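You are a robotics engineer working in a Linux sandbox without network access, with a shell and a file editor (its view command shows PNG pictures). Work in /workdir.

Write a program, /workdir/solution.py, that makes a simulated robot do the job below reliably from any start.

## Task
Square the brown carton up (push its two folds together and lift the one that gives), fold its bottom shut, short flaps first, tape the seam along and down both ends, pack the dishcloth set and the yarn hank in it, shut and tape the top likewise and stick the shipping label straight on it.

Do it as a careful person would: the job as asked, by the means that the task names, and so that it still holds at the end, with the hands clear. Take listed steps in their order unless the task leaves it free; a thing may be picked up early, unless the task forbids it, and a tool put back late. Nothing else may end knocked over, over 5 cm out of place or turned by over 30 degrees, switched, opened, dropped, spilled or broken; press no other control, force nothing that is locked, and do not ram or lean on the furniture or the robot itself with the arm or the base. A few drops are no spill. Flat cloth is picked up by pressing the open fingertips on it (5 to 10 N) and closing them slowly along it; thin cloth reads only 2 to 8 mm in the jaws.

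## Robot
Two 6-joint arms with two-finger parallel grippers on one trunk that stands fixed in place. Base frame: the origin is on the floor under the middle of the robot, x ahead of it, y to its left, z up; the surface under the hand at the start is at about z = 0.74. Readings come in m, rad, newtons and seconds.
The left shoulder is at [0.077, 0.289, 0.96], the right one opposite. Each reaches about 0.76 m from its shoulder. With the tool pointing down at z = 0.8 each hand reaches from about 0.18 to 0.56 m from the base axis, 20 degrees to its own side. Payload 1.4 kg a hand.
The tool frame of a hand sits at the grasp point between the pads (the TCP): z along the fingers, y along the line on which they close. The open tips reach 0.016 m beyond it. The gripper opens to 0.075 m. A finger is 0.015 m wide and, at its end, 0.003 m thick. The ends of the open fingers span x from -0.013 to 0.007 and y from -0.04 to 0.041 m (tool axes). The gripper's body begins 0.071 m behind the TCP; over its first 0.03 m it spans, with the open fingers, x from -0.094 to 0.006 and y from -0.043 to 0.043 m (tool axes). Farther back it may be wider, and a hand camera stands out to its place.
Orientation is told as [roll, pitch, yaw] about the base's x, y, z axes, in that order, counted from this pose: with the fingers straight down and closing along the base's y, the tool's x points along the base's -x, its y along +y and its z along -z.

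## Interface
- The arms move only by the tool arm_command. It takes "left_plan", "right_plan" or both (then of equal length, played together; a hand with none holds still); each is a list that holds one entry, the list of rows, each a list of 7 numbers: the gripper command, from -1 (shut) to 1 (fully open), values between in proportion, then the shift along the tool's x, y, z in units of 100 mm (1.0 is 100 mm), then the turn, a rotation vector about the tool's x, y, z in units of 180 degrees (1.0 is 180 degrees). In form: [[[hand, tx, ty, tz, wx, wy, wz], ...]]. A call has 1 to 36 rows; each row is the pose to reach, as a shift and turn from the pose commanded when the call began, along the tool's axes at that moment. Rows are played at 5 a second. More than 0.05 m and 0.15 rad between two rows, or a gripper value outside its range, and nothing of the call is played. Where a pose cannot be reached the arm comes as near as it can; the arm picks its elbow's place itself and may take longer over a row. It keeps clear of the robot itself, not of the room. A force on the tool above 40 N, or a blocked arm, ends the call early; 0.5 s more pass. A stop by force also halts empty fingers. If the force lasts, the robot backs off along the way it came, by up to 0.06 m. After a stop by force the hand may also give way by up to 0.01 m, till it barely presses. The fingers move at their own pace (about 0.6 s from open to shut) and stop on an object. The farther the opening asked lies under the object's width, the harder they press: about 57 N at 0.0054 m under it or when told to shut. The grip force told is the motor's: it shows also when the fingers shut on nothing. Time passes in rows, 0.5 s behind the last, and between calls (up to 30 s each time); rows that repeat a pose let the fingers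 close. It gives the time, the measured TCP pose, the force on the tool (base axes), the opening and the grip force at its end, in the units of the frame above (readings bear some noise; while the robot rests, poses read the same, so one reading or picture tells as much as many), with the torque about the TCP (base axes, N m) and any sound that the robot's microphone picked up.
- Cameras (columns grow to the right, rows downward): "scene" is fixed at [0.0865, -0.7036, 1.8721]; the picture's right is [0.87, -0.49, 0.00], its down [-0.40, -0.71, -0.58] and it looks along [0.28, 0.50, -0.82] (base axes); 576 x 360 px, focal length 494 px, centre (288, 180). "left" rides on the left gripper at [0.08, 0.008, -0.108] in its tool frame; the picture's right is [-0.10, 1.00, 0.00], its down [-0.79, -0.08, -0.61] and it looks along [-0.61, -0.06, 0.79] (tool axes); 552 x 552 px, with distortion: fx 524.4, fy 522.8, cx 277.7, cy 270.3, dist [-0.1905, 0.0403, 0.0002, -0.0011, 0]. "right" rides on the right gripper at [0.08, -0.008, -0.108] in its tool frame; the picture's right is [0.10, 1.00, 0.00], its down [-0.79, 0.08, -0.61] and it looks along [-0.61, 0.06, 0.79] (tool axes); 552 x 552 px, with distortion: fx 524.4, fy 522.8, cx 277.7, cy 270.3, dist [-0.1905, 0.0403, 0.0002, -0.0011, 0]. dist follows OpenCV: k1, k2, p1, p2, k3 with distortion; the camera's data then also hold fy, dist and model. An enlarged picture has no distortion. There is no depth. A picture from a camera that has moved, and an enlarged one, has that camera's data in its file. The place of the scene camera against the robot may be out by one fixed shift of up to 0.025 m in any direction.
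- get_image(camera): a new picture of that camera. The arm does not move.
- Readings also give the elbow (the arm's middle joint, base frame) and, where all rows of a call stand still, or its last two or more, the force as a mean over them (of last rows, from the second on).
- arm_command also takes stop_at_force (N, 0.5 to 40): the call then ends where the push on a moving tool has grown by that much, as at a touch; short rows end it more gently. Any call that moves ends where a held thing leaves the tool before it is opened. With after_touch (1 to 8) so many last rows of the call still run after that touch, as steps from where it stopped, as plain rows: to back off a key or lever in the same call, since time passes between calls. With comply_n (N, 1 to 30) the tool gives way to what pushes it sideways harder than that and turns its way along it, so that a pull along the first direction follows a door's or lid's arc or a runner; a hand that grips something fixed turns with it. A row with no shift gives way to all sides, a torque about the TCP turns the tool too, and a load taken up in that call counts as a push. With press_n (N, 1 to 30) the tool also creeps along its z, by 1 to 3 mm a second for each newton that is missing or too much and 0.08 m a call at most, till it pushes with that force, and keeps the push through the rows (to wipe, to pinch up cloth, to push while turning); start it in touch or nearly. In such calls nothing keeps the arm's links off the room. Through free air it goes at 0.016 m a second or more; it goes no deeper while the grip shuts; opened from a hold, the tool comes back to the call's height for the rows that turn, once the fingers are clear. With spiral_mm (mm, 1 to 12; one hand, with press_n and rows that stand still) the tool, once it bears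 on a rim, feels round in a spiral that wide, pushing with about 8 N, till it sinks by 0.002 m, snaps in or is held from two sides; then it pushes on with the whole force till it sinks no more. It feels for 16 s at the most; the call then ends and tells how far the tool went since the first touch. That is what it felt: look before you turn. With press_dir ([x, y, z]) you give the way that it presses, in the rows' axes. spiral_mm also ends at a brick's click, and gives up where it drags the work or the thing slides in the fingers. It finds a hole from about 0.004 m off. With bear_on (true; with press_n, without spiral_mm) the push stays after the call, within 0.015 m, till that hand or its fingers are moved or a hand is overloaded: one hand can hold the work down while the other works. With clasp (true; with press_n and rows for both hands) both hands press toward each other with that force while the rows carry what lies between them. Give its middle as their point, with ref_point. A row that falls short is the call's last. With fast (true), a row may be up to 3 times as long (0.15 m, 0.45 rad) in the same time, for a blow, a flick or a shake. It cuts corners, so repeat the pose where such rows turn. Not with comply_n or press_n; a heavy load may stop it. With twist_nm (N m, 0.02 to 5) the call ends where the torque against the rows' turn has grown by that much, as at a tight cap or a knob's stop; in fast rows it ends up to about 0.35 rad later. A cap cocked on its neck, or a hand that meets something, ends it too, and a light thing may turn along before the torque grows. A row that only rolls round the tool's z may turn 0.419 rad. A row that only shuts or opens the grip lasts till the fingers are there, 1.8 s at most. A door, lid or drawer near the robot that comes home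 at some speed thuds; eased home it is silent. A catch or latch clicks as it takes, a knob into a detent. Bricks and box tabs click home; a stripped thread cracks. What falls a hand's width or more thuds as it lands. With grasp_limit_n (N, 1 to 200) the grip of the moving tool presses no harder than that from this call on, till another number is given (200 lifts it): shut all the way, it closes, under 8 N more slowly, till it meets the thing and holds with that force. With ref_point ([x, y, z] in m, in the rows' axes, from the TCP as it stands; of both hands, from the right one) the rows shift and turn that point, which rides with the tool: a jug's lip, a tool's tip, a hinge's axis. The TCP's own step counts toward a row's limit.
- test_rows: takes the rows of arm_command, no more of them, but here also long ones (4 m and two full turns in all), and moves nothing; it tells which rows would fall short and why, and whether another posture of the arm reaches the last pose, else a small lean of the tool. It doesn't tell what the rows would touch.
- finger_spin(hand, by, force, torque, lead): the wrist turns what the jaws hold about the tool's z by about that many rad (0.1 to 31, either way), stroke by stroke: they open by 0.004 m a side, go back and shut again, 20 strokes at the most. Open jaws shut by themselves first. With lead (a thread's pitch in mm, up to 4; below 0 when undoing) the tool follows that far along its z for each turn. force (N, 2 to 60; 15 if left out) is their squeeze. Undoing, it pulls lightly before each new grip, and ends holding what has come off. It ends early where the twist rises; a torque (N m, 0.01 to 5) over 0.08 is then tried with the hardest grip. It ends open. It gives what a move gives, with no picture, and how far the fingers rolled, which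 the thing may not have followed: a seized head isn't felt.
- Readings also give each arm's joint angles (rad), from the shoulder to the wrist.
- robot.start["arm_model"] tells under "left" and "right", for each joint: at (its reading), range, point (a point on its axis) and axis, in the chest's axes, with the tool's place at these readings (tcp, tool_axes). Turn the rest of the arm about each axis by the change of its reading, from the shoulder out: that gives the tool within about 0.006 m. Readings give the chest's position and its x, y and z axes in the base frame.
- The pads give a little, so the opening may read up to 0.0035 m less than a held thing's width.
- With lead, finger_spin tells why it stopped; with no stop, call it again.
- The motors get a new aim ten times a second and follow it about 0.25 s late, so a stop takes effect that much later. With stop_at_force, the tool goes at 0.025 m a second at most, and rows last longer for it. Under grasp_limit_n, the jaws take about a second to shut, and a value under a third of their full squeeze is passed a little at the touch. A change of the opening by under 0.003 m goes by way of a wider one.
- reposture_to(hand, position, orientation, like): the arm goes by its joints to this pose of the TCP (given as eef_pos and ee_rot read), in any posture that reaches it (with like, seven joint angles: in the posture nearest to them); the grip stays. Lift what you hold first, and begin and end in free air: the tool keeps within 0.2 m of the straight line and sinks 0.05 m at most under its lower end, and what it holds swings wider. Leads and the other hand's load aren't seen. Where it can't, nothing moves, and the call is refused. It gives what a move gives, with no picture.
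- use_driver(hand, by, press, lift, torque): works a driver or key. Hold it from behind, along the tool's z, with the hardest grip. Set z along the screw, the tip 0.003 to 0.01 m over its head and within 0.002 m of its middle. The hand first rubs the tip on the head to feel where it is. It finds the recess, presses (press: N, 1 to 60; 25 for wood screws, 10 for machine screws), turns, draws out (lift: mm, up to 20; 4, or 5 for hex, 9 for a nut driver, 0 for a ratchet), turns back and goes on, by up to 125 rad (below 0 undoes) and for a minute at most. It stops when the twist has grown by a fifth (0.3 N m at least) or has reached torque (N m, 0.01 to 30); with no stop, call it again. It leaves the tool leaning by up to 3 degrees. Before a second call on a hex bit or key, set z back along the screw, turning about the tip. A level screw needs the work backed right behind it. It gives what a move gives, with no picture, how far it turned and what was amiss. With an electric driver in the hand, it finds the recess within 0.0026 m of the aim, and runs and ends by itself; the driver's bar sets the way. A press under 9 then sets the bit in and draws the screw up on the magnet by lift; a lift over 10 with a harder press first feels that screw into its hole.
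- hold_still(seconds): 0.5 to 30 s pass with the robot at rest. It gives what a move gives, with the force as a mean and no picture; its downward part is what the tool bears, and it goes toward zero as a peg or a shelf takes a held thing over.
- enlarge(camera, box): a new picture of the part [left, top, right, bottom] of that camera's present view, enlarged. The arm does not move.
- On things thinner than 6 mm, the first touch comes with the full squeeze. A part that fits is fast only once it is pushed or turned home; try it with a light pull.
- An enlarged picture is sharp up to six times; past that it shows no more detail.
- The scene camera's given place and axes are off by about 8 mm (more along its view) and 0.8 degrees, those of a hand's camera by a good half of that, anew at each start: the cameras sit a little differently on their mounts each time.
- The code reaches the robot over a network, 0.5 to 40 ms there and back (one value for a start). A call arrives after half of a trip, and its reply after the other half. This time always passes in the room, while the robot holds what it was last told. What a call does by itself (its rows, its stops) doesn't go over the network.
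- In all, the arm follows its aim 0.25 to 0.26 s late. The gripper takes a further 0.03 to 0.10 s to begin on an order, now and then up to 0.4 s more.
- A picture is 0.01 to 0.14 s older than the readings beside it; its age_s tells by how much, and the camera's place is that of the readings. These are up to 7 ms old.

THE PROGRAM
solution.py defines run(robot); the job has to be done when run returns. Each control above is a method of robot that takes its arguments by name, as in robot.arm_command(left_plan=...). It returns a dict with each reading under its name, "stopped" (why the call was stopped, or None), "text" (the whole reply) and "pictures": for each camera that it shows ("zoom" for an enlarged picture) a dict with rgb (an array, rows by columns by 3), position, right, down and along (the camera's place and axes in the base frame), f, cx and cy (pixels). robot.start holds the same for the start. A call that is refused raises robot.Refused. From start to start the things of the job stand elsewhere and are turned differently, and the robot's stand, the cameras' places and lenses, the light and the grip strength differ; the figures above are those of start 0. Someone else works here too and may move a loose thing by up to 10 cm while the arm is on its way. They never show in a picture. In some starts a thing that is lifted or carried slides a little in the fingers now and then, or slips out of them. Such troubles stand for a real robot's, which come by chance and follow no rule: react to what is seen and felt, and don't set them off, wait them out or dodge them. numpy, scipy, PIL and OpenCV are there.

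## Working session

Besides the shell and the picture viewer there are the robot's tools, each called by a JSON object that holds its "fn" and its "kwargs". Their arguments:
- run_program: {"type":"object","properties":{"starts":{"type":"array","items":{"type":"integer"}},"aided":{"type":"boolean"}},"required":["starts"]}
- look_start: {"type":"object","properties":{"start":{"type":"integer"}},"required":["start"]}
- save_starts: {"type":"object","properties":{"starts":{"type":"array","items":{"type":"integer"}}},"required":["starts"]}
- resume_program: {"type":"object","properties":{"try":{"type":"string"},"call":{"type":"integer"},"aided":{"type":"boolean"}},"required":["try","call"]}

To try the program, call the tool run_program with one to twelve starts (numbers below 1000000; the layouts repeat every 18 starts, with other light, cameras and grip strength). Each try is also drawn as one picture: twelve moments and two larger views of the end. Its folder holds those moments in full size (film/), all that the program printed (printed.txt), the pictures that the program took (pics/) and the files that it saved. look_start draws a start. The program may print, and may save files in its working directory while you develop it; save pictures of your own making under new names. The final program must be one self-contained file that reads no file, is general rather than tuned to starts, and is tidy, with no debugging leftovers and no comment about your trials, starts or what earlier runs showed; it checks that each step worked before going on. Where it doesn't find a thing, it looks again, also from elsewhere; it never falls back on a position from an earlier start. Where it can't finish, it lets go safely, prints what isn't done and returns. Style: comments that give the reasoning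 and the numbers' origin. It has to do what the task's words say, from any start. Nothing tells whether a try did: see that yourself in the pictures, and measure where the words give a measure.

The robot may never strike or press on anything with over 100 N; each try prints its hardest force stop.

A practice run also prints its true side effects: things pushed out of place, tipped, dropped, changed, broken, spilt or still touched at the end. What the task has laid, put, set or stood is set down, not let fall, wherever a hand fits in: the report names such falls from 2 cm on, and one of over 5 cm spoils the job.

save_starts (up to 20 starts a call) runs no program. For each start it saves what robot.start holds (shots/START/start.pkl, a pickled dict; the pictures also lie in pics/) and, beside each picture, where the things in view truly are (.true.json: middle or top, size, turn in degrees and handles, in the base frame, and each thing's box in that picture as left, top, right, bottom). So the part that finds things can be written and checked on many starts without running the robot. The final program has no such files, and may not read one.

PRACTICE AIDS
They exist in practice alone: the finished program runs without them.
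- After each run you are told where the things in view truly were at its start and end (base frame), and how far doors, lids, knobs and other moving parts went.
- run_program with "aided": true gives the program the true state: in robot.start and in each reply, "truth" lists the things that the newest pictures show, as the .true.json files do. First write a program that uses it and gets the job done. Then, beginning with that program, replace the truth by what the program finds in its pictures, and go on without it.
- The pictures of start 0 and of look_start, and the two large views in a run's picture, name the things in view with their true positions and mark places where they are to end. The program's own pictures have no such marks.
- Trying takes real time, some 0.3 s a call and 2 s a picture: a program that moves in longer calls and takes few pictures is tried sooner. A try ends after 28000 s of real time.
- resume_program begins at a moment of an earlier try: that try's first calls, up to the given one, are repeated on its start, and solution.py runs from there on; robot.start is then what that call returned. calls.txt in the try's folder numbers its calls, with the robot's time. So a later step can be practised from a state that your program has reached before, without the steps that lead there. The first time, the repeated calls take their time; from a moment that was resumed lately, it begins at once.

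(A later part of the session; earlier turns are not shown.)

View /workdir/runs/090_start128/film.png

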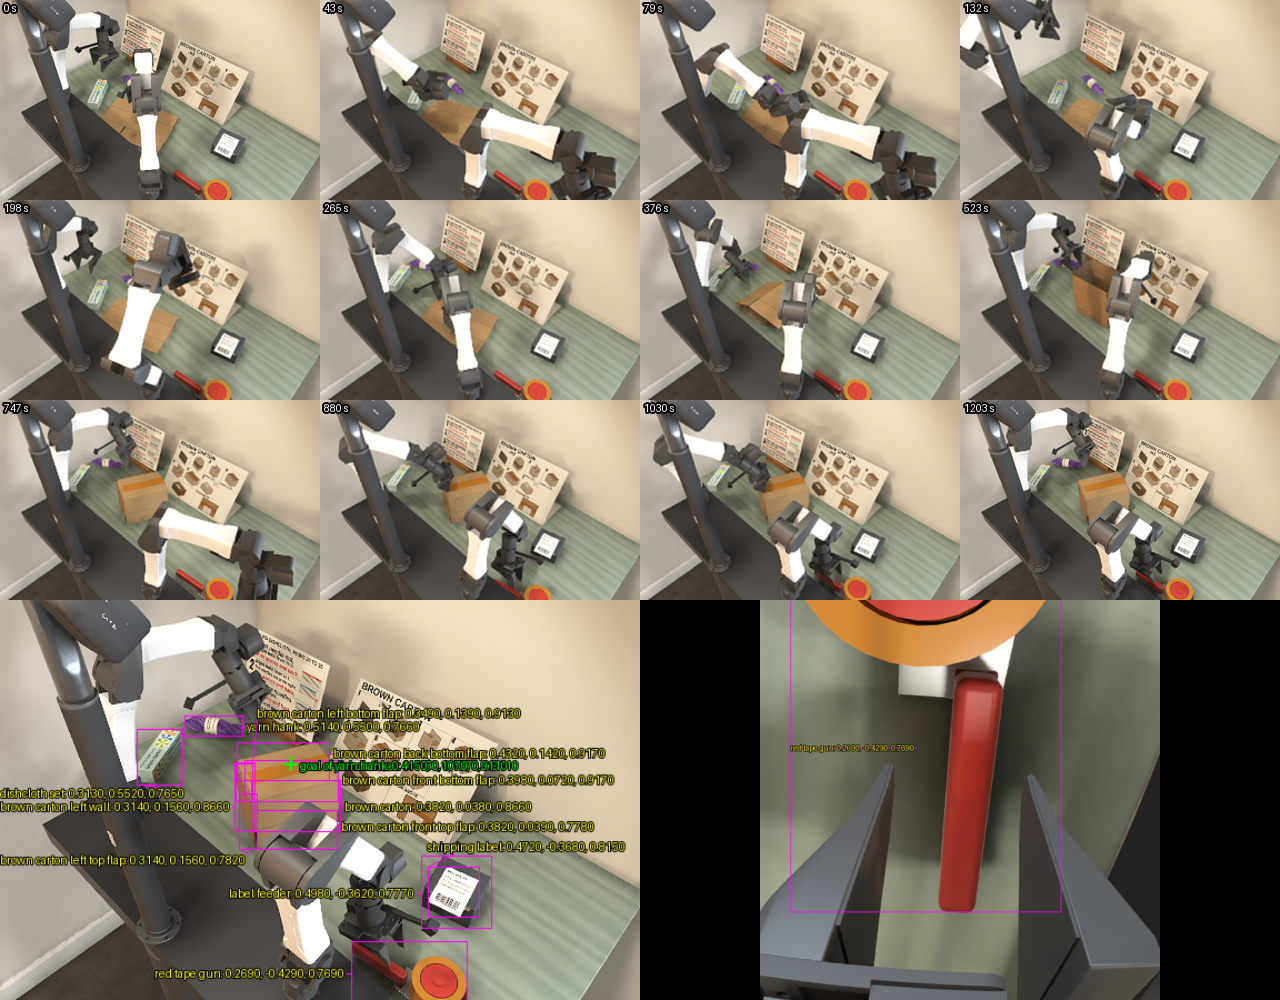

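```bash
cd /workdir && cat /tmp/x4.py; sed -n '/def _play/,$p' src/2_arms.py | sed -n 10,200p; grep -n "get_image\|enlarge" runs/090_start128/calls.txt | awk '$2>560' | cut -d: -f2 | tr '\n' ';'; python3 build.py 7
```

```text
@_patch(Job,'pack')
def _(old,s,name,side):
    a,b=s.arms,s.bench
    if not DONE:
        DONE.append(1); a.sent=each(a.reading); a.aim=each(a.pose); a.unsure=set(SIDE); a.idle={RIGHT}
        b.note_carton(s.open_spot,standing(TOP_UP)); a.room.pop(CLOTHS)
    return old(s,name,side)
DONE=[]
        self.reply = self.robot.arm_command(**plans, **options)
        self.heard += str(self.reply.get("heard", ""))
        text = self.reply["text"]
        ended = re.search(r"stopped in row (\d+)|as the arm can: row (\d+)", text)
        played = min(int(ended[ended.lastindex]), len(commands)) if ended else len(commands)
        for hand, last in commands[played - 1].items():
            before = commands[played - 2][hand] if played > 1 else self.sent[hand]
            short = re.search(hand + r" hand out of reach.*short by (\S+) m and (\S+) rad", text)
            if short:
                step = apart(before, last) + 0.2 * length(turn_between(before, last))
                missing = float(short[1]) + 0.2 * float(short[2])
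                last = blend(last, before, missing / max(step, missing, 1e-6))
                self.unsure.add(hand)
            self.sent[hand] = last
        if self.reply["stopped"]:
            self.sent, self.unsure = each(self.reading), set(SIDE)
        return played

    def _anchor(self, hand):
        """Rows count from the commanded pose, which no reading tells. Only
        reposture_to sets it outright, so it is sent where the hand is."""
        pose, reading = self.pose(hand), self.reading(hand)
        try:
            self.reply = self.robot.reposture_to(
                hand=hand, position=list(self.reply[hand + "_eef_pos"]),
                orientation=list(self.reply[hand + "_ee_rot"]),
                like=list(self.reply[hand + "_joint angles"]))
        except self.robot.Refused:
            return
        self.aim[hand], self.sent[hand] = pose, reading
        self.unsure.discard(hand)

    # ---- keeping clear

    def bulk(self, hand, joints=None, opening=None):
        """The balls of an arm, then those of its fingers and its load, for one
        posture or many."""
        frames = links(hand, self.joints(hand) if joints is None else joints)
        opening = self.jaws[hand] if opening is None else opening
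        held = [*PALM_BALLS, *finger_balls(opening), *self.load[hand].balls]
        parts = UPPER_ARM_BALLS, FOREARM_BALLS, WRIST_BALLS, held
        return np.concatenate(list(map(place_balls, frames, parts)), -2)

    def gaps(self, hand, joints, opening=None, touching=()):
        """The air between an arm and each obstacle. Its fingers and its load
        do not count against what they are meant to be touching, and the other
        arm does not count at all if it is named as "arm" there."""
        balls = self.bulk(hand, joints, opening)
        gaps = [block.gap(balls[..., :ARM_BALLS if name in touching else None, :])
                for name, blocks in self.room.items() for block in blocks]
        # The robot goes by its readings when it keeps clear of itself.
        read = self.bulk(hand, joints - self.zero[hand], opening)
        gaps.append(BEAM.gap(read - np.r_[self.shift[hand][:3, 3], 0]))
        if "arm" not in touching:
            gaps.append(gap_between(balls, self.bulk(OTHER[hand])))
        return np.stack(gaps, -1)

    def ease(self, hand, poses, opening=None, touching=()):
        """How easily an arm takes all of these poses: 1 with 0.3 rad in every
        joint and 0.03 m of air to spare, below 0 if it cannot take them."""
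        joints = joints_of(hand, poses)[0]
        ease = min(self.solve(hand, poses)[1].min() / 0.3, 1)
        if ease < -1:
            return ease - 10
        if OTHER[hand] in self.idle:
            touching = (*touching, "arm")
        return min(ease, self.gaps(hand, joints, opening, touching).min() / AIR)

    def choose(self, hand, options, poses_of, opening=None, touching=(),
               cost=lambda *option: 0.0):
        """The option (a tuple) whose poses come easiest, less their cost. The
        last fifth of the ease counts five times."""
        def merit(option):
            ease = self.ease(hand, poses_of(*option), opening, touching)
            return ease + 4 * min(ease - 0.2, 0) - cost(*option)
        return max(options, key=merit)

    def travel(self, hand, pose, opening=None):
        """Go to a pose through free air, by the joints and round obstacles."""
        if hand in self.unsure:
            self._anchor(hand)
        opening = self.jaws[hand] if opening is None else opening
        goal, other = joints_of(hand, self.nearest(hand, pose))[0], OTHER[hand]
        if other in self.idle:
            balls = self.bulk(hand, goal)
            self.park(other, lambda bulk: 10 * max(0.1 - gap_between(balls, bulk), 0))
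        route = self._route(hand, goal, max(opening, self.jaws[hand]))
        self.move({hand: tool_of(hand, route)}, jaws={hand: opening}, speed=0.22)

    def park(self, hand, nuisance):
        """Leave an arm idle, and draw it in if its bulk is then less of a nuisance."""
        now = self.joints(hand)

        def cost(joints):
            tight = self.gaps(hand, joints).min() < AIR / 2
            return nuisance(self.bulk(hand, joints)) + tight + 0.005 * length(joints - now)

        best = min([now] + [np.array([swing, *bent, np.pi / 2, now[5]])
                            for swing in np.arange(-1.2, 0.7, 0.3) for bent in DRAWN_IN], key=cost)
        idle, self.idle = self.idle | {hand}, set()
        if best is not now:
            self.travel(hand, tool_of(hand, best))
        self.idle = idle

    def _route(self, hand, goal, opening):
        """The straight way if it is clear; else a detour, found by moving two
        waypoints about at random and keeping what improves it."""
        start = self.joints(hand)
        air = np.minimum(self.gaps(hand, np.array([start, goal]), opening), AIR)
        stride = np.array([0.08, 0.08, 0.08, 0.11, 0.11, 0.11])  # rad a row

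        def rate(waypoints):
            stops = [start, *waypoints, goal]
            route = np.vstack([
                np.linspace(a, b, 2 + int(length((b - a) / stride)))[1:]
                for a, b in zip(stops, stops[1:])])
            # Where it is tight at an end, the air asked for grows from there.
            grown = 0.004 * np.arange(len(route))[:, None]
            asked = np.minimum(air[0] + grown, air[1] + grown[::-1])
            lack = np.minimum(asked, AIR) - self.gaps(hand, route, opening)
            lack = max(lack.max() - 0.002, 0)
            way = length(np.diff(stops, axis=0) / stride).sum()
            return 5000 * lack + way, lack, route

        _, lack, route = rate([])
        if not lack:
            return route
        waypoints = np.linspace(start, goal, 4)[1:3]
        best, chance = rate(waypoints), self.chance
        for count in range(600):
            if count > 150 and not best[1]:
                break
            change = chance.normal(size=(chance.integers(1, 3), 6))
            change *= chance.choice([0.1, 0.3, 0.6]) * (chance.random(6) < 0.6)
            trial = np.clip(waypoints + change, ROAM_LOW, ROAM_HIGH)
            rated = rate(trial)
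            if rated[0] < best[0]:
                best, waypoints = rated, trial
        return best[2]


# Detours stay in front of the robot, the only part of the room that is seen.
ROAM_LOW = np.array([-1.3, -0.6, 0.5, -1.45, 0.15, -2.0])
ROAM_HIGH = np.array([1.3, 1.4, 2.8, 1.45, 3.0, 2.0])
DRAWN_IN = (0.0, 1.5, 1.3), (-0.45, 1.8, 1.4), (-0.45, 1.2, 1.3)  # shoulder, elbow, wrist


275 600.1 s enlarge;276 600.5 s enlarge;281 628.5 s enlarge;289 649.1 s enlarge;291 651.5 s enlarge;297 666.9 s get_image;302 682.1 s get_image;325 746.8 s enlarge;327 751.5 s enlarge;332 762.5 s get_image;337 777.0 s get_image;372 850.2 s enlarge;374 854.8 s enlarge;376 857.5 s enlarge;379 862.6 s enlarge;384 874.1 s get_image;393 881.8 s get_image;402 895.4 s get_image;407 910.8 s get_image;435 976.9 s enlarge;439 994.6 s enlarge;447 1013.5 s enlarge;449 1015.8 s enlarge;454 1029.8 s get_image;459 1044.9 s get_image;470 1073.5 s enlarge;474 1088.5 s enlarge;482 1108.0 s enlarge;484 1110.3 s enlarge;490 1124.6 s get_image;496 1142.7 s get_image;UNKNOWN lastindex _play 491
UNKNOWN cost calibration 1049
```

{"fn": "run_program", "kwargs": {"starts": [128], "aided": true}}

```text
start 128: the program ran to its end; ended at 500 s after 266 calls; force stops 1, the hardest at 40 N; side effects: parcel is still touched; picture: runs/091_start128/film.png
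truly, at the start (base frame, m): brown carton middle [0.295, 0.138, 0.742], turned -72.0 degrees; dishcloth set middle [0.302, 0.361, 0.765], turned -144.0 degrees; brown carton inside top [0.253, 0.124, 0.818], turned -72.0 degrees; yarn hank middle [0.493, 0.282, 0.766], turned -100.0 degrees; shipping label middle [0.472, -0.368, 0.815], turned -78.0 degrees; brown carton back bottom flap middle [0.257, -0.032, 0.751], turned to 0.0 degrees (shut 90.0, open 0.0); brown carton back wall middle [0.341, -0.005, 0.751], turned to 178.0 degrees (shut 90.0, open 0.0); brown carton front bottom flap middle [0.211, 0.11, 0.742], turned to 0.0 degrees (shut 90.0, open 0.0); brown carton back top flap middle [0.426, 0.022, 0.751], turned to 0.0 degrees (shut 90.0, open 0.0); brown carton left top flap middle [0.365, 0.197, 0.748], turned to 0.0 degrees (shut 90.0, open 0.0); brown carton left bottom flap middle [0.204, 0.145, 0.748], turned to 0.0 degrees (shut 90.0, open 0.0); brown carton left wall middle [0.284, 0.171, 0.748], turned to 2.0 degrees (shut 90.0, open 0.0); brown carton front top flap middle [0.38, 0.165, 0.742], turned to 0.0 degrees (shut 90.0, open 0.0); pattern card middle [0.688, 0.41, 0.88], turned -90.0 degrees; carton leaflet middle [0.7, -0.049, 0.873], turned -88.0 degrees
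truly, at the end (base frame, m): brown carton middle [0.388, 0.24, 0.742], turned -90.0 degrees; dishcloth set middle [0.314, 0.553, 0.765], turned -151.0 degrees; brown carton inside top [0.343, 0.241, 0.818], turned -90.0 degrees; yarn hank middle [0.488, 0.548, 0.766], turned 121.0 degrees; shipping label middle [0.472, -0.368, 0.815], turned -78.0 degrees; brown carton left wall middle [0.388, 0.275, 0.749], turned to 2.8 degrees (shut 90.0, open 0.0); brown carton right wall middle [0.387, 0.055, 0.745], turned to 2.8 degrees (shut 90.0, open 0.0); brown carton left bottom flap middle [0.303, 0.276, 0.749], turned to -0.1 degrees (shut 90.0, open 0.0); brown carton right bottom flap middle [0.302, 0.056, 0.745], turned to -0.0 degrees (shut 90.0, open 0.0); brown carton back wall middle [0.387, 0.09, 0.753], turned to 177.2 degrees (shut 90.0, open 0.0); brown carton left top flap middle [0.473, 0.275, 0.749], turned to 0.2 degrees (shut 90.0, open 0.0); brown carton right top flap middle [0.472, 0.055, 0.745], turned to -0.0 degrees (shut 90.0, open 0.0); brown carton back bottom flap middle [0.298, 0.091, 0.753], turned to 0.4 degrees (shut 90.0, open 0.0); brown carton front bottom flap middle [0.299, 0.241, 0.742], turned to 0.3 degrees (shut 90.0, open 0.0); brown carton back top flap middle [0.476, 0.09, 0.753], turned to -1.0 degrees (shut 90.0, open 0.0); pattern card middle [0.688, 0.41, 0.88], turned -90.0 degrees
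truly, parts that move: brown carton back bottom flap turns from 90 (shut) to 0 (open) degrees: 0 at the start, 0 to 0.6 on the way, 0.4 at the end; brown carton back wall turns from 90 (shut) to 0 (open) degrees: 178 at the start, 160.5 to 178 on the way, 177.2 at the end; brown carton front bottom flap turns from 90 (shut) to 0 (open) degrees: 0 at the start, 0 to 0.5 on the way, 0.3 at the end; brown carton back top flap turns from 90 (shut) to 0 (open) degrees: 0 at the start, -1.3 to 0 on the way, -1 at the end; brown carton left top flap turns from 90 (shut) to 0 (open) degrees: 0 at the start, 0 to 0.2 on the way, 0.2 at the end; brown carton left bottom flap turns from 90 (shut) to 0 (open) degrees: 0 at the start, -0.1 to 0 on the way, -0.1 at the end; brown carton left wall turns from 90 (shut) to 0 (open) degrees: 2 at the start, 2 to 19.5 on the way, 2.8 at the end; brown carton front top flap turns from 90 (shut) to 0 (open) degrees: 0 at the start, 0 to 0.1 on the way, 0.1 at the end
Setback: stopped in row 2 (right hand): the arm was blocked (hand on something outside); the commanded pose is now the measured one
Setback: stopped in row 4 (right hand): the arm was blocked (hand on something outside); the commanded pose is now the measured one
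Setback: stopped in row 4 (right hand): the arm was blocked; the commanded pose is now the measured one
Setback: stopped in row 4 (right hand): the arm was blocked; the commanded pose is now the measured one
Setback: stopped in row 4 (right hand): the arm was blocked (hand on something outside); the commanded pose is now the measured one
Setback: stopped in row 4 (right hand): the arm was blocked; the commanded pose is now the measured one
```

```bash
cd /workdir && grep -v "^ *$" runs/091_start128/out.txt | cut -c1-210 | head -110
```

```text
[0] == STEP 0 finding the things t 0.0 cpu 1
[1] find carton scene None T fw[.295,.138,.742]-72 t0 wall 2 b[0,0,0,0] t[0,-,0,0]
[1] WARN choose peer:1136 l [0.0, 0.0, 0.4] spare 0.34 gap -0.032 arm 0.0s
[6] find carton hand (0.312, 0.105, 24.8) T fw[.295,.138,.742]-72 t0 wall 2 b[0,0,0,0] t[0,-,0,0]
[11] edge 0.21 leaflet (0.6, 0.037, 0.0) walls -0.68 0.67
[93] marks [1814, 108, 52, 50, 80, 72, 50, 110, 166, 143, 122, 93, 118, 121, 62, 98, 60, 106, 96, 60, 153]
[93] calcost 543.4448 3.5929 [-0.395  0.047 -0.438  0.48   0.181 -0.429  0.482  0.595]
[93] cal [ -6.   5.   6.  79.  -7. -63.] [-10.   9.   2.  -4. -69.  -6.] [20. -2.  1.] [ 3. -3.  4.] [-3.  0. -7.] [ 1. -7.  1.] [ 4. -1.  8.]
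[94] find carton scene (0.309, 0.128, -70.0) T wall - b[-,-,-,-] t[-,-,-,-]
[95] find dishcloth set scene (0.298, 0.363, 35.5) ('T', [0.302, 0.361, 0.765], -144.0, 0, '')
[96] find dishcloth set scene (0.297, 0.362, 35.9) ('T', [0.302, 0.361, 0.765], -144.0, 0, '')
[97] find yarn hank scene (0.487, 0.291, 80.7) ('T', [0.493, 0.282, 0.766], -100.0, 0, '')
[98] find yarn hank scene (0.487, 0.289, 80.0) ('T', [0.493, 0.282, 0.766], -100.0, 0, '')
[100] find tape gun scene (0.233, -0.333, -88.6) ('T', [0.234, -0.335, 0.769], -85.0, 0, 'old')
[102] find tape gun scene (0.234, -0.333, -86.2) ('T', [0.234, -0.335, 0.769], -85.0, 0, 'old')
[104] find label scene (0.473, -0.361, 13.2) ('T', [0.472, -0.368, 0.815], -78.0, 0, '')
[105] find label scene (0.473, -0.362, 12.2) ('T', [0.472, -0.368, 0.815], -78.0, 0, '')
[105]  choose peer:1136 l [0.0, 0.0, 0.4] spare 0.35 gap 0.055 robot 0.0s
[112] edge 0.2 leaflet (0.584, 0.103, -21.8) walls -0.68 0.67
[112] spots (0.4, 0.12, 9.0) (0.395, 0.12, 9.0) (0.37, 0.22, 0.0)
[112] gauge (1+1j) 0.4403 res [14.-11.j -3. +1.j -5. +5.j -3. +1.j -3. +4.j]
[113] == STEP 1 squaring the carton up t 205.1 cpu 17
[113]  choose _best_way:1394 l [0.0, (0.0, 0.0, 180.0)] spare 0.70 gap 0.048 robot 0.0s
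[115] find dishcloth set hand (0.297, 0.361, 36.0) ('T', [0.3, 0.362, 0.765], -143.6, 0, '')
[116] reach dishcloth set [-0.002 -0.001 -0.   ]
[117] take dishcloth set 0.0546 (0.297, 0.361, 36.0) ('T', [0.299, 0.364, 0.765], -143.6, 0, '')
[119] inhand dishcloth set 0.0546 [ 7.  1. 27.] 
[119]  choose set_down:1522 l [(0.31, 0.55, 30.0)] spare 0.63 gap 0.017 walls 0.1s
[119] shift dishcloth set (0.297, 0.361, 36.0) (0.31, 0.55, 30.0) 0.1931
[121] inhand dishcloth set 0.0546 [ 7.  2. 28.] 
[124]  choose _best_way:1394 l [0.0, (0.0, 0.0, 180.0)] spare 0.59 gap 0.035 robot 0.1s
[126] find yarn hank hand (0.489, 0.287, 80.1) ('T', [0.492, 0.284, 0.766], -99.6, 0, '')
[127] reach yarn hank [-0.001 -0.     0.   ]
[128] take yarn hank 0.0523 (0.489, 0.287, 80.1) ('T', [0.488, 0.285, 0.766], -99.6, 0, '')
[130] inhand yarn hank 0.0523 [-1.  0. 26.] 
[130]  choose set_down:1522 l [(0.49, 0.55, -60.0)] spare 0.34 gap 0.022 robot 0.1s
[130] shift yarn hank (0.489, 0.287, 80.1) (0.49, 0.55, -60.0) 0.8754
[132] inhand yarn hank 0.0523 [-0. -0. 27.] 
[136] find carton scene (0.309, 0.128, -70.2) T wall 2 b[-,-,-,-] t[0,-,0,-]
[136]  choose slide:1631 l [0.06, 0.13, 10.0] spare 0.57 gap 0.033 beam 0.1s
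[137] WARN choose slide:1631 r [0.03, 0.1, 0.0] spare 0.40 gap 0.002 beam 0.1s
[144] find carton scene (0.328, 0.193, 47.3) T wall 2 b[0,-,0,0] t[0,0,0,-1]
[144]  choose slide:1631 l [0.0, 0.13, 15.0] spare 0.52 gap 0.032 beam 0.1s
[146]  choose slide:1631 r [0.0, 0.13, 30.0] spare 0.94 gap 0.030 robot 0.1s
[153] find carton scene (0.384, 0.21, 2.4) T mid(.39,.133,.746,1.0) wall 2 b[0,-,0,0] t[0,0,0,-1]
[153]  choose _stop_left_fold:1665 l [15.0, 50.0] spare 0.70 gap 0.026 robot 0.0s
[154]  choose push_folds_together:1675 r [15.0] spare 0.44 gap 0.029 robot 0.0s
[156] confirm 0.97 seen 0.58
[157] table [-0.002  0.112  0.004] [-0.003 -0.296  0.002]
[159] sq 2 6 [-0.003  0.112  0.004] [-0.001 -0.261  0.003] 6.0 -4.2  2 b
[160] sq 8 14 [-0.003  0.112  0.002] [-0.006 -0.262  0.014] 13.7 -10.9  2 b
[161] sq 20 20 [-0.004  0.111  0.001] [-0.009 -0.256  0.047] 17.3 -17.3  20 
[162] !! mpt:2284>square_up:2371>push_folds_together:1706>squeeze:1691>_run:415 stopped stopped in row 2 (right hand): the arm was blocked (hand on something outside); the commanded pose is now the measured one
[162] SETBACK square_up:2371>push_folds_together:1706>squeeze:1691 stopped in row 2 (right hand): the arm was blocked (hand on something outside); the commanded pose is now the measured one T mid(.387,.15,.746,
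[169] carton (0.387, 0.215, -0.8) tube [2.548] iou 0.962 T wall 3 b[0,-,0,0] t[0,0,0,-1]
[170] find carton scene (0.387, 0.216, -0.4) T wall 3 b[0,-,0,0] t[0,0,0,-1]
[170]  choose _stop_left_fold:1665 l [15.0, 50.0] spare 0.71 gap 0.016 yarn hank 0.0s
[172]  choose push_folds_together:1675 r [20.0] spare 0.53 gap 0.032 robot 0.0s
[174] confirm 0.98 seen 0.55
[175] table [-0.002  0.11   0.004] [-0.004 -0.293  0.003]
[177] sq 2 6 [-0.002  0.11   0.003] [-0.003 -0.265  0.003] 6.2 -5.8  3 b
[178] sq 8 14 [-0.002  0.11   0.002] [-0.003 -0.266  0.015] 14.9 -12.9  8 b
[179] !! mpt:2284>square_up:2371>push_folds_together:1705>squeeze:1691>_run:415 stopped stopped in row 4 (right hand): the arm was blocked (hand on something outside); the commanded pose is now the measured one
[179] SETBACK square_up:2371>push_folds_together:1705>squeeze:1691 stopped in row 4 (right hand): the arm was blocked (hand on something outside); the commanded pose is now the measured one T mid(.389,.152,.748
[186] carton (0.388, 0.218, -1.1) tube [2.334] iou 0.958 T wall 4 b[0,0,0,0] t[0,0,0,-1]
[187] find carton scene (0.388, 0.218, -0.7) T wall 4 b[0,-,0,0] t[0,0,0,-1]
[187]  choose _stop_left_fold:1665 l [15.0, 50.0] spare 0.69 gap 0.014 yarn hank 0.0s
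[189]  choose push_folds_together:1675 r [20.0] spare 0.52 gap 0.032 robot 0.0s
[191] confirm 0.98 seen 0.55
[192] table [-0.002  0.11   0.003] [-0.004 -0.295  0.003]
[194] sq 2 6 [-0.002  0.11   0.003] [-0.002 -0.264  0.005] 5.9 -7.1  4 b
[195] sq 8 14 [-0.001  0.11   0.001] [-0.003 -0.265  0.016] 14.8 -13.8  9 b
[196] !! mpt:2284>square_up:2371>push_folds_together:1705>squeeze:1691>_run:415 stopped stopped in row 4 (right hand): the arm was blocked; the commanded pose is now the measured one
[196] SETBACK square_up:2371>push_folds_together:1705>squeeze:1691 stopped in row 4 (right hand): the arm was blocked; the commanded pose is now the measured one T mid(.39,.156,.748,-0.8) wall 3 b[0,0,0,0] t[0,
[203] carton (0.39, 0.221, -1.4) tube [2.263] iou 0.958 T wall 4 b[0,0,0,0] t[0,0,0,-1]
[204] find carton scene (0.39, 0.222, -1.0) T wall 4 b[0,-,0,0] t[0,0,0,-1]
[204]  choose slide:1631 l [0.0, 0.13, 15.0] spare 0.67 gap 0.046 robot 0.2s
[206]  choose slide:1631 r [0.0, 0.13, 20.0] spare 1.18 gap 0.030 robot 0.2s
[212] find carton scene (0.378, 0.222, 2.4) T wall 2 b[0,-,0,0] t[0,0,0,-1]
[212]  choose _stop_left_fold:1665 l [15.0, 50.0] spare 0.71 gap 0.024 dishcloth set 0.0s
[213]  choose push_folds_together:1675 r [20.0] spare 0.53 gap 0.031 robot 0.0s
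[215] confirm 0.96 seen 0.61
[216] !! attempt:2284>square_up:2371>push_folds_together:1682>_run:415 stopped stopped in row 6 (right hand): the force on the tool passed its limit at 40 N (the readings are from after the stop); the commande
[217] table [0.    0.113 0.003] [-0.002 -0.296  0.003]
[219] sq 2 6 [0.    0.112 0.003] [-0.002 -0.261  0.004] 5.9 -6.2  2 b
[220] sq 8 14 [0.    0.113 0.002] [-0.003 -0.262  0.015] 14.1 -11.6  6 b
[221] !! mpt:2284>square_up:2371>push_folds_together:1705>squeeze:1691>_run:415 stopped stopped in row 4 (right hand): the arm was blocked; the commanded pose is now the measured one
[221] SETBACK square_up:2371>push_folds_together:1705>squeeze:1691 stopped in row 4 (right hand): the arm was blocked; the commanded pose is now the measured one T mid(.382,.163,.748,.3) wall 4 b[0,-,0,0] t[0,0
[228] carton (0.382, 0.227, -0.2) tube [3.006] iou 0.961 T wall 4 b[0,0,0,0] t[0,0,0,-1]
[229] find carton scene (0.38, 0.225, 1.5) T wall 4 b[0,-,0,0] t[0,0,0,-1]
[229]  choose _stop_left_fold:1665 l [15.0, 50.0] spare 0.72 gap 0.021 yarn hank 0.0s
[231]  choose push_folds_together:1675 r [20.0] spare 0.52 gap 0.031 robot 0.0s
[233] confirm 0.96 seen 0.59
[234] table [-0.002  0.109  0.004] [-0.004 -0.295  0.003]
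[236] sq 2 6 [-0.003  0.109  0.003] [-0.002 -0.265  0.005] 5.2 -7.1  5 b
[237] sq 8 14 [-0.002  0.11   0.002] [-0.003 -0.266  0.015] 11.6 -13.1  8 b
[238] !! mpt:2284>square_up:2371>push_folds_together:1705>squeeze:1691>_run:415 stopped stopped in row 4 (right hand): the arm was blocked (hand on something outside); the commanded pose is now the measured one
[238] SETBACK square_up:2371>push_folds_together:1705>squeeze:1691 stopped in row 4 (right hand): the arm was blocked (hand on something outside); the commanded pose is now the measured one T mid(.384,.162,.747
[245] carton (0.384, 0.227, -0.4) tube [2.272] iou 0.960 T wall 4 b[0,0,0,0] t[0,0,0,-1]
[246] find carton scene (0.384, 0.229, 0.2) T wall 4 b[0,-,0,0] t[0,0,0,-1]
[246]  choose _best_way:1394 l [0.0, (0.0, 0.0, 180.0)] spare 0.37 gap 0.022 robot 0.0s
[249] find yarn hank hand (0.489, 0.547, -61.3) ('T', [0.487, 0.549, 0.766], 119.4, 0, '')
[250] reach yarn hank [-0.001  0.001  0.002]
[251] take yarn hank 0.0527 (0.489, 0.547, -61.3) ('T', [0.487, 0.549, 0.766], 119.4, 0, '')
[253] inhand yarn hank 0.0527 [-0.  0. 27.] 
[253]  choose set_down:1522 l [(0.49, 0.55, -60.0)] spare 0.34 gap 0.022 robot 0.2s
[253] shift yarn hank (0.489, 0.547, -61.3) (0.49, 0.55, -60.0) 1.147
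[255] inhand yarn hank 0.0527 [ 0. -1. 27.] 
[258]  choose _stop_left_fold:1665 l [15.0, 50.0] spare 0.67 gap 0.014 yarn hank 0.0s
[259]  choose push_folds_together:1675 r [20.0] spare 0.49 gap 0.030 robot 0.0s
```

```bash
cd /workdir && cat src/x0.py | head -200; sed -n 1,40p src/2_arms.py
```

```text
# exploration library (development only)
import numpy as np, cv2, pickle
from scipy.spatial.transform import Rotation as Rot
np.set_printoptions(precision=4,suppress=True,linewidth=200)
DOWN=np.diag([-1.,1,-1]); TZ=0.74
rad=np.radians; deg=np.degrees
def Rx(a): c,s=np.cos(a),np.sin(a); return np.array([[1,0,0],[0,c,-s],[0,s,c]])
def Ry(a): c,s=np.cos(a),np.sin(a); return np.array([[c,0,s],[0,1,0],[-s,0,c]])
def Rz(a): c,s=np.cos(a),np.sin(a); return np.array([[c,-s,0],[s,c,0],[0,0,1]])
def V(*a): return np.array(a,float)
def unit(v): v=np.asarray(v,float); return v/np.linalg.norm(v)
def pose(p=(0,0,0),R=np.eye(3)):
    T=np.eye(4);T[:3,:3]=R;T[:3,3]=p;return T
def inv(T): return pose(-T[:3,:3].T@T[:3,3],T[:3,:3].T)
def ap(T,p): return np.asarray(p,float)@T[:3,:3].T+T[:3,3]
def rv(R): return Rot.from_matrix(R).as_rotvec()
def rm(v): return Rot.from_rotvec(v).as_matrix()
def frame(z,x=None,y=None):
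    z=unit(z)
    if x is not None: x=unit(x-z*np.dot(x,z)); y=np.cross(z,x)
    else: y=unit(y-z*np.dot(y,z)); x=np.cross(y,z)
    return np.column_stack([x,y,z])
def sh(T,d): T=T.copy();T[:3,3]+=d;return T
def blend(A,B,s): return pose(A[:3,3]*(1-s)+B[:3,3]*s,A[:3,:3]@rm(s*rv(A[:3,:3].T@B[:3,:3])))
SIDE={'left':1,'right':-1}
R0=np.array([[0,0,1.],[0,1,0],[-1,0,0]])
LO=V(-2.583,-1.536,0.035,-1.536,0.035,-2.059);HI=V(3.019,2.059,3.054,1.536,3.107,2.059)
def fk(h,q,pts=False):
    s=SIDE[h];R=Rz(-s*q[0]);p1=V(.06,.3*s,.96)+R@V(.02,0,0)
    R=R@Ry(q[1]);p2=p1+R@V(0,0,.264)
    R=R@Ry(q[2]-np.pi/2);p3=p2+R@V(.245,0,.06)
    R=R@Ry(q[3]);p4=p3+R@V(.074,0,0)
    R=R@Rz(s*(q[4]-np.pi/2))@Rx(-s*q[5])@R0
    T=pose(p4+R@V(.044,0,.1663),R)
    return (T,[p1,p2,p3,p4]) if pts else T
def ik(h,T):
    s=SIDE[h];W=ap(T,(-.044,0,-.1663))-V(.06,.3*s,.96)
    psi=np.arctan2(W[1],W[0]);M=Rz(-psi)@T[:3,:3]@R0.T
    a5=np.arcsin(np.clip(M[1,0],-1,1));th=np.arctan2(-M[2,0],M[0,0]);a6=np.arctan2(-M[1,2],M[1,1])
    if th<-2: th+=2*np.pi
    r=np.hypot(W[0],W[1])-.02-.074*np.cos(th);z=W[2]+.074*np.sin(th)
    l1,l2=.264,np.hypot(.245,.06);d=np.hypot(r,z)
    c=(d*d-l1*l1-l2*l2)/(2*l1*l2);e=np.arccos(np.clip(c,-1,1))
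    q2=np.arctan2(r,z)-np.arctan2(l2*np.sin(e),l1+l2*np.cos(e));q3=e+np.arctan2(.06,.245)
    q=V(-s*psi,q2,q3,th-q2-q3+np.pi/2,np.pi/2+s*a5,-s*a6)
    return q,min((q-LO).min(),(HI-q).min(),(l1+l2-d)*10)
KP=V(80,80,80,14,12,10);DEAD=V(6,11,10,7,9,9)/1000
class Bot:
    def __init__(s,robot,state=None):
        s.r=robot;s.last=robot.start;s.n=0;s.truth={};s.log=[]
        s.note(robot.start)
        if state: t=s.truth;s.__dict__.update(state);s.truth.update(t)
        else: s.cmd={h:s.at(h) for h in SIDE};s.g={h:1. for h in SIDE};s.mem={};s.aim=dict(s.cmd);s.f={h:np.zeros(3) for h in SIDE};s.lag={h:np.zeros(6) for h in SIDE}
    def note(s,r):
        if 'left_eef_pos' in r: s.last=r
        for t in r.get('truth') or []: s.truth[t['name'].replace('brown carton ','')]=t
        s.log.append((s.n,{k:v for k,v in r.items() if k!='pictures'},{h:T.copy() for h,T in getattr(s,'cmd',{}).items()}))
    def call(s,name,**k):
        s.n+=1
        r=getattr(s.r,name)(**k);s.note(r);return r
    def save(s,name):
        s.call('hold_still',seconds=0.5)
        pickle.dump({k:getattr(s,k) for k in 'cmd g n truth mem aim f lag'.split()},open(f'ck_{name}.pkl','wb'));print('CK',name,s.n)
    def end(s): pickle.dump(s.log,open('log.pkl','wb'))
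    def at(s,h): return pose(s.last[h+'_eef_pos'],Rot.from_euler('xyz',s.last[h+'_ee_rot']).as_matrix()@DOWN)
    def F(s,h): return V(*s.last[h+'_force'])
    def rep(s,h,tag=''):
        T=s.at(h);C=s.aim[h]
        print(s.n,tag,h[0],'p',T[:3,3],'err mm',((T-C)[:3,3]*1e3).round(1),'deg',deg(rv(T[:3,:3]@C[:3,:3].T)).round(1),'F',s.F(h),'w',s.last[h+'_gripper_width'],s.last['stopped'] or '',*[l for l in s.last['text'].split('\n') if 'sound' in l or 'heard' in l or 'short' in l])
    def jump(s,h,T):
        q,m=ik(h,T)
        if m<0: print('unreachable',h,q,m);return False
        try: s.call('reposture_to',hand=h,position=T[:3,3].tolist(),orientation=Rot.from_matrix(T[:3,:3]@DOWN).as_euler('xyz').tolist())
        except s.r.Refused as e: print('refused',e);return False
        s.aim[h]=s.cmd[h]=T.copy();s.f[h]=np.zeros(3);return True
    def go(s,left=None,right=None,gl=None,gr=None,fl=None,fr=None,v=0.03,w=0.12,hold=0,**k):
        P={h:([p] if isinstance(p,np.ndarray) and p.ndim==2 else list(p)) for h,p in(('left',left),('right',right)) if p is not None}
        n=max([len(p) for p in P.values()]+[1]);Fs={}
        for h,g,f in(('left',gl,fl),('right',gr,fr)):
            if g is not None: s.g[h]=g
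            if h not in P and (g is not None or f is not None):
                P[h]=[s.aim[h]]*n
                if f is None: f=s.f[h]
            if h in P: Fs[h]=np.broadcast_to(np.zeros(3) if f is None else np.asarray(f,float),(n,3))
        rows={h:[] for h in P};cur={h:(s.aim[h],s.f[h]) for h in P}
        for i in range(n):
            m=max(max(np.linalg.norm((P[h][i]-cur[h][0])[:3,3])/v,np.linalg.norm(rv(cur[h][0][:3,:3].T@P[h][i][:3,:3]))/w,np.linalg.norm(Fs[h][i]-cur[h][1])/4) for h in P)
            m=max(1,int(np.ceil(m-1e-6)))
            for h in P: rows[h]+=[(blend(cur[h][0],P[h][i],(j+1)/m),cur[h][1]+(Fs[h][i]-cur[h][1])*(j+1)/m) for j in range(m)];cur[h]=(P[h][i],Fs[h][i])
        C={}
        for h in P:
            rows[h]+=[cur[h]]*hold;C[h]=[];q0=ik(h,s.aim[h])[0];bad=None
            for T,f in rows[h]:
                q,m=ik(h,T)
                if m<0.02 and (not bad or m<bad[1]): bad=q.round(2),round(m,2)
                s.lag[h]=np.clip(s.lag[h]+(q-q0)/0.006,-1,1);q0=q
                C[h].append(fk(h,np.clip(q+DEAD*s.lag[h]+jac(h,q).T@s.wrench(h,T,f)/KP,LO+.002,HI-.002)))
            if bad: print('WARN unreachable call',s.n+1,'line',[f.lineno-MAIN0 for f in __import__('traceback').extract_stack() if f.name=='main'],h,*bad)
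        i=0
        while i<len(rows[h]):
            pv={h:C[h][i-1] if i else s.cmd[h] for h in P}
            if any(np.linalg.norm((C[h][i]-pv[h])[:3,3])>.048 or np.linalg.norm(rv(C[h][i][:3,:3].T@pv[h][:3,:3]))>.145 for h in P):
                for h in P: C[h].insert(i,blend(pv[h],C[h][i],.5));rows[h].insert(i,rows[h][i])
            else: i+=1
        N=len(rows[h])
        for a in range(0,N,36):
            pl={}
            for h in P:
                I=inv(s.cmd[h]);pl[h+'_plan']=[[[float(s.g[h]),*((I@T)[:3,3]*10).tolist(),*(rv((I@T)[:3,:3])/np.pi).tolist()] for T in C[h][a:a+36]]]
            r=s.call('arm_command',**pl,**k)
            for h in P: s.cmd[h]=C[h][a:a+36][-1];s.aim[h],s.f[h]=rows[h][a:a+36][-1]
            if r['stopped']:
                print('STOP',s.n,r['stopped'])
                for h in P: s.aim[h]=s.cmd[h]=s.at(h);s.f[h]=np.zeros(3)
                break
        return r
    def wrench(s,h,T,f):
        pt,W,cg=s.mem.get('tool'+h,(V(0,0,0),0,V(0,0,0)));w=V(0,0,W);R=T[:3,:3]
        return np.r_[f+w,np.cross(R@pt,f)+np.cross(R@cg,w)]
    def pic(s,c): return s.call('get_image',camera=c)['pictures'][c]
    def zoom(s,p,size,cam='scene'):
        c=s.mem['scene'];d=np.asarray(p)-c['position'];z=d@c['along'];u=c['cx']+c['f']*(d@c['right'])/z;v=c['cy']+c['f']*(d@c['down'])/z
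        hh=min(180,c['f']*size/2/z);hw=hh*1.6;u=np.clip(u,hw,576-hw);v=np.clip(v,hh,360-hh)
        return s.call('enlarge',camera='scene',box=[int(u-hw),int(v-hh),int(u+hw),int(v+hh)])['pictures']['zoom']
    def angles(s):
        t=s.truth;c=t.get('brown carton',{})
        print('  carton',c.get('centre'),c.get('yaw'),c.get('tilt'),'wall',[t.get(k+' wall',{}).get('now') for k in('left','right')],*[(e,[t.get(f'{k} {e} flap',{}).get('now') for k in('left','right','front','back')]) for e in('bottom','top')])
def begin(robot):
    b=Bot(robot,STATE)
    if not STATE: b.mem['scene']={k:v for k,v in robot.start['pictures']['scene'].items() if k!='rgb'}
    return b
def tool(p,yaw=0,pitch=0,spin=0,roll=0):
    """fingers down, leaned outward by pitch along heading yaw, spun about own axis (degrees)"""
    return pose(p,Rz(rad(yaw))@Ry(-rad(pitch))@Rx(rad(roll))@Rz(rad(spin))@DOWN)
STATE=None
def jac(h,q):
    T=fk(h,q);J=np.zeros((6,6))
    for j in range(6):
        d=q.copy();d[j]+=1e-5;U=fk(h,d);J[:3,j]=(U-T)[:3,3]/1e-5;D=U[:3,:3]@T[:3,:3].T;J[3:,j]=V(D[2,1],D[0,2],D[1,0])/1e-5
    return J
def tip(p,**k):
    return tool(p,**k)@pose((0.003,0,-0.016))
def reach(h,T,margin=0.15):
    """lean the tool away from the shoulder about its tip till it is reachable"""
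    p=ap(T,(-.003,0,.016));d=p-V(.06,.3*SIDE[h],0);ax=unit(V(d[1],-d[0],0))
    for a in range(0,70,2):
        R=rm(ax*rad(a));U=pose(p+R@(T[:3,3]-p),R@T[:3,:3])
        if ik(h,U)[1]>margin: return U
    return T
def flat_frame(b):
    t=b.truth['brown carton'];return pose((*t['centre'][:2],TZ),Rz(rad(t['yaw']+90)))
def grip(w): return w/0.0375-1
def wall(b): return b.truth['left wall']['now'],b.truth['brown carton']['tilt']
def side(h,p,rho=55,phi=0,sx=-1):
    """tip at p, fingers leaning inward by rho, closing along x, swung about y by phi"""
    s=SIDE[h];d=V(np.sin(rad(phi)),0,-np.cos(rad(phi)));n=V(0,-s,0)
    z=n*np.sin(rad(rho))+d*np.cos(rad(rho));x=sx*(n*np.cos(rad(rho))-d*np.sin(rad(rho)))
    return pose(p,frame(z,x=x))@pose((.003,0,-.016))
def box(b):
    l,r=[V(*b.truth[k+' wall']['centre']) for k in SIDE];d=l-r
    return pose((*((l+r)/2)[:2],TZ),Rz(np.arctan2(-d[0],d[1])))
def both(b,f,force=None,**k):
    return b.go(f('left',1),f('right',-1),fl=None if force is None else force(1),fr=None if force is None else force(-1),**k)
def tumble(b,C,D,z0,z1,turn=90,off=(0,0),sxs=(1,-1)):
    def B(t,up=0):
        a=t*rad(turn);return blend(C,D,t)@pose((0,0,z0*np.cos(a)+z1*abs(np.sin(a))+up),Ry(a))
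    par={}
    for h,s in SIDE.items():
        c=[(min(ik(h,B(t,.02)@side(h,(off[0],s*g,off[1]),rho,phi,sx))[1] for t in (0,.5,1) for g in(.113,.145)),rho,phi,sx) for rho,sx in((55,1),(60,-1)) if sx in sxs for phi in range(-60,90,3)]
        par[h]=max(c);print(h,par[h])
    at=lambda h,s,t,gap=0,up=0:B(t,up)@side(h,(off[0],s*(.113+gap),off[1]),*par[h][1:])
    both(b,lambda h,s:at(h,s,0,.03,.07),gl=grip(.06),gr=grip(.06))
    both(b,lambda h,s:[at(h,s,0,.03),at(h,s,0,.015)],v=.02)
    F=lambda s:C[:3,:3]@(0,-7*s,0)
    both(b,lambda h,s:at(h,s,0),F,v=.005,hold=1);b.rep('left');b.rep('right');b.angles()
    both(b,lambda h,s:[at(h,s,t,0,.02) for t in np.linspace(0,1,10)],F,v=.015,w=.08);b.rep('left');b.rep('right');b.angles()
    both(b,lambda h,s:at(h,s,1,0,-.003),F,v=.005);b.angles()
    both(b,lambda h,s:[at(h,s,1,0,-.003),at(h,s,1,.035)],v=.01);b.angles()
def gun(b,tag=''):
    t=b.truth['red tape gun'];T=b.at('right')
    print('  gun',tag,t['centre'],t['yaw'],t['tilt'],'in tool c',ap(inv(T),t['centre']),'h',ap(inv(T),t['handles'][0]),[k for k in b.truth if 'tape' in k])
ROLLER=pose((0.192,0.0335,-0.009))
def take_gun(b):
    t=b.truth['red tape gun'];yaw=t['yaw'];u=V(np.cos(rad(yaw)),np.sin(rad(yaw)),0)
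    p=V(*t['handles'][0])+u*0.04
    G=lambda z:tip((p[0],p[1],TZ+z),spin=yaw+180)
    b.go(right=G(.15),gr=0.5)
    b.go(right=G(0.004),v=.012,hold=2)
    b.go(gr=-1,hold=4);b.rep('right');gun(b)
    b.go(right=G(.2),v=.012,fr=(0,0,5))
def box2(b,s=1):
    t=b.truth['brown carton'];return pose((*t['centre'][:2],TZ),Rz(rad((t['yaw']+180)%180-90)))@pose((.0765*s,-.003,0))
# -------------------------------------------------------------------- motion

ROWS_PER_SECOND, ROWS_PER_CALL = 5, 36
ROW_SHIFT, ROW_TURN = 0.047, 0.14  # just inside what one row may do
AIR = 0.03  # kept round a travelling arm: it covers sag and cut corners
# The beam under the arms, as far out as test_rows keeps the hands from it.
BEAM = Block(at(), (-0.3, -0.5, TABLE), (0.16, 0.5, 0.9))


def each(value_of):
    return {hand: value_of(hand) for hand in SIDE}


@dataclass
class Load:
    """What a hand holds, in the tool's axes."""
    name: str = ""
    balls: tuple = ()
    weight: float = 0.0
    middle: tuple = (0.0, 0.0, 0.0)
    contact: tuple = (0.0, 0.0, 0.0)  # where the hand's push acts


class Arms:
    """Moves the arms. They are soft, so a push is had by commanding each
    joint as far beyond its aim as the torque for that push deflects it."""

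    def __init__(self, robot):
        self.robot, self.reply = robot, robot.start
        self.zero = {hand: np.zeros(6) for hand in SIDE}  # joints at reading 0
        self.shift = dict.fromkeys(SIDE, at())  # of the mounts, from the model's
        self.sense = {hand: np.zeros(6) for hand in SIDE}  # their last way
        self.torque = {hand: np.zeros(6) for hand in SIDE}
        self.push = {hand: np.zeros(3) for hand in SIDE}
        self.aim, self.sent = each(self.pose), each(self.reading)
        self.home = each(self.joints)
        self.unsure = set(SIDE)  # hands whose commanded pose is only guessed
        self.idle = set(SIDE)  # hands that may be sent out of the other's way
        self.jaws = {hand: WIDE for hand in SIDE}
        self.load = {hand: Load() for hand in SIDE}
```

```bash
cd /workdir && cat build.py | head -60; ls; grep -n "log" src/../dev*.py | head -20
```

```text
"""build.py final | build.py [last step] [checkpoint file]; lines ending in '# dev' are dropped from the final build"""
import sys,glob,os
src=''.join(open(f).read() for f in sorted(glob.glob('src/[0-9]_*.py')))
if sys.argv[1:]==['final']:
    src=''.join(l for l in src.splitlines(True) if not l.rstrip().endswith('# dev')).rstrip()+'\n'
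else:
    last=int(sys.argv[1]) if len(sys.argv)>1 else 99
    src+=f"DEV0={src.count(chr(10))+1};LAST={last};FIRST={os.environ.get('FIRST',0)};WATCH={os.environ.get('W','').split()};STATE={open(sys.argv[2]).read() if len(sys.argv)>2 else None!r}\n"+open('dev.py').read()+(open(os.environ['X']).read() if 'X' in os.environ else '')
compile(src,'solution.py','exec');open('solution.py','w').write(src)
# static check: undefined globals and unknown attributes
import dis,builtins,types,ast,os,numpy,cv2
def walk(c):
    yield c
    for k in c.co_consts:
        if isinstance(k,types.CodeType): yield from walk(k)
top=compile(src,'solution.py','exec');ins=[(c,i) for c in walk(top) for i in dis.get_instructions(c)]
G={i.argval for c,i in ins if i.opname in('STORE_NAME','STORE_GLOBAL')}|set(dir(builtins))|{'__annotations__'}
from scipy.spatial.transform import Rotation
from scipy.spatial import cKDTree
A=G|{i.argval for c,i in ins if i.opname=='STORE_ATTR'}|{n.target.id for n in ast.walk(ast.parse(src)) if isinstance(n,ast.AnnAssign)}
for o in (numpy,numpy.ndarray,numpy.linalg,numpy.random,numpy.random.Generator,cv2,dict,list,set,str,Rotation,cKDTree): A|=set(dir(o))
A|=set('arm_command reposture_to get_image enlarge hold_still test_rows Refused x fun detectAndCompute pt knnMatch queryIdx trainIdx dump'.split())
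N=src.count('\n',0,src.find('DEV0=')) if 'DEV0=' in src else 1e9
for c,i in ins:
    if i.positions.lineno and (i.opname in('LOAD_GLOBAL','LOAD_NAME') and i.argval not in G or i.positions.lineno<N and i.opname in('LOAD_ATTR','LOAD_METHOD') and i.argval not in A): print('UNKNOWN',i.argval,c.co_name,i.positions.lineno)
build.py
dev.py
dry.py
dry2.py
dry_extra.py
dry_patch.py
ed.py
exp
feat.py
last.sh
lib.py
m1.py
m2.py
m3.py
m4.py
m5.py
m6.py
mont.py
ortho.py
pics
pr.sh
runs
scan
shots
solution.py
spare.py
src
src_ok0
start0
t_d.py
t_g.py
t_lab.py
t_m.py
t_pk.py
t_s.py
t_v.py
t_w.py
t_w2.py
t_w3.py
v
w.sh
xb.py
9:        s.r, s.n, s.start, s.Refused, s.truth, s.log, s.t = robot, n, robot.start, robot.Refused, {}, [], 0
14:        s.log.append((s.n, name, where(), {k: v for k, v in r.items() if k not in ('pictures', 'arm_model')}))
65:    pickle.dump(dict(args=view.args, open=view.open > 0, extra=extra, truth=SPY.truth, n=SPY.n, reply=[l[3] for l in SPY.log if 'left_eef_pos' in l[3]][-1], frames=[o[0] for o in overlays]), open(f'dbg_{SPY.n:03d}_{tag}.pkl', 'wb'))
138:    finally: pickle.dump(SPY.log, open('log.pkl', 'wb'))
```

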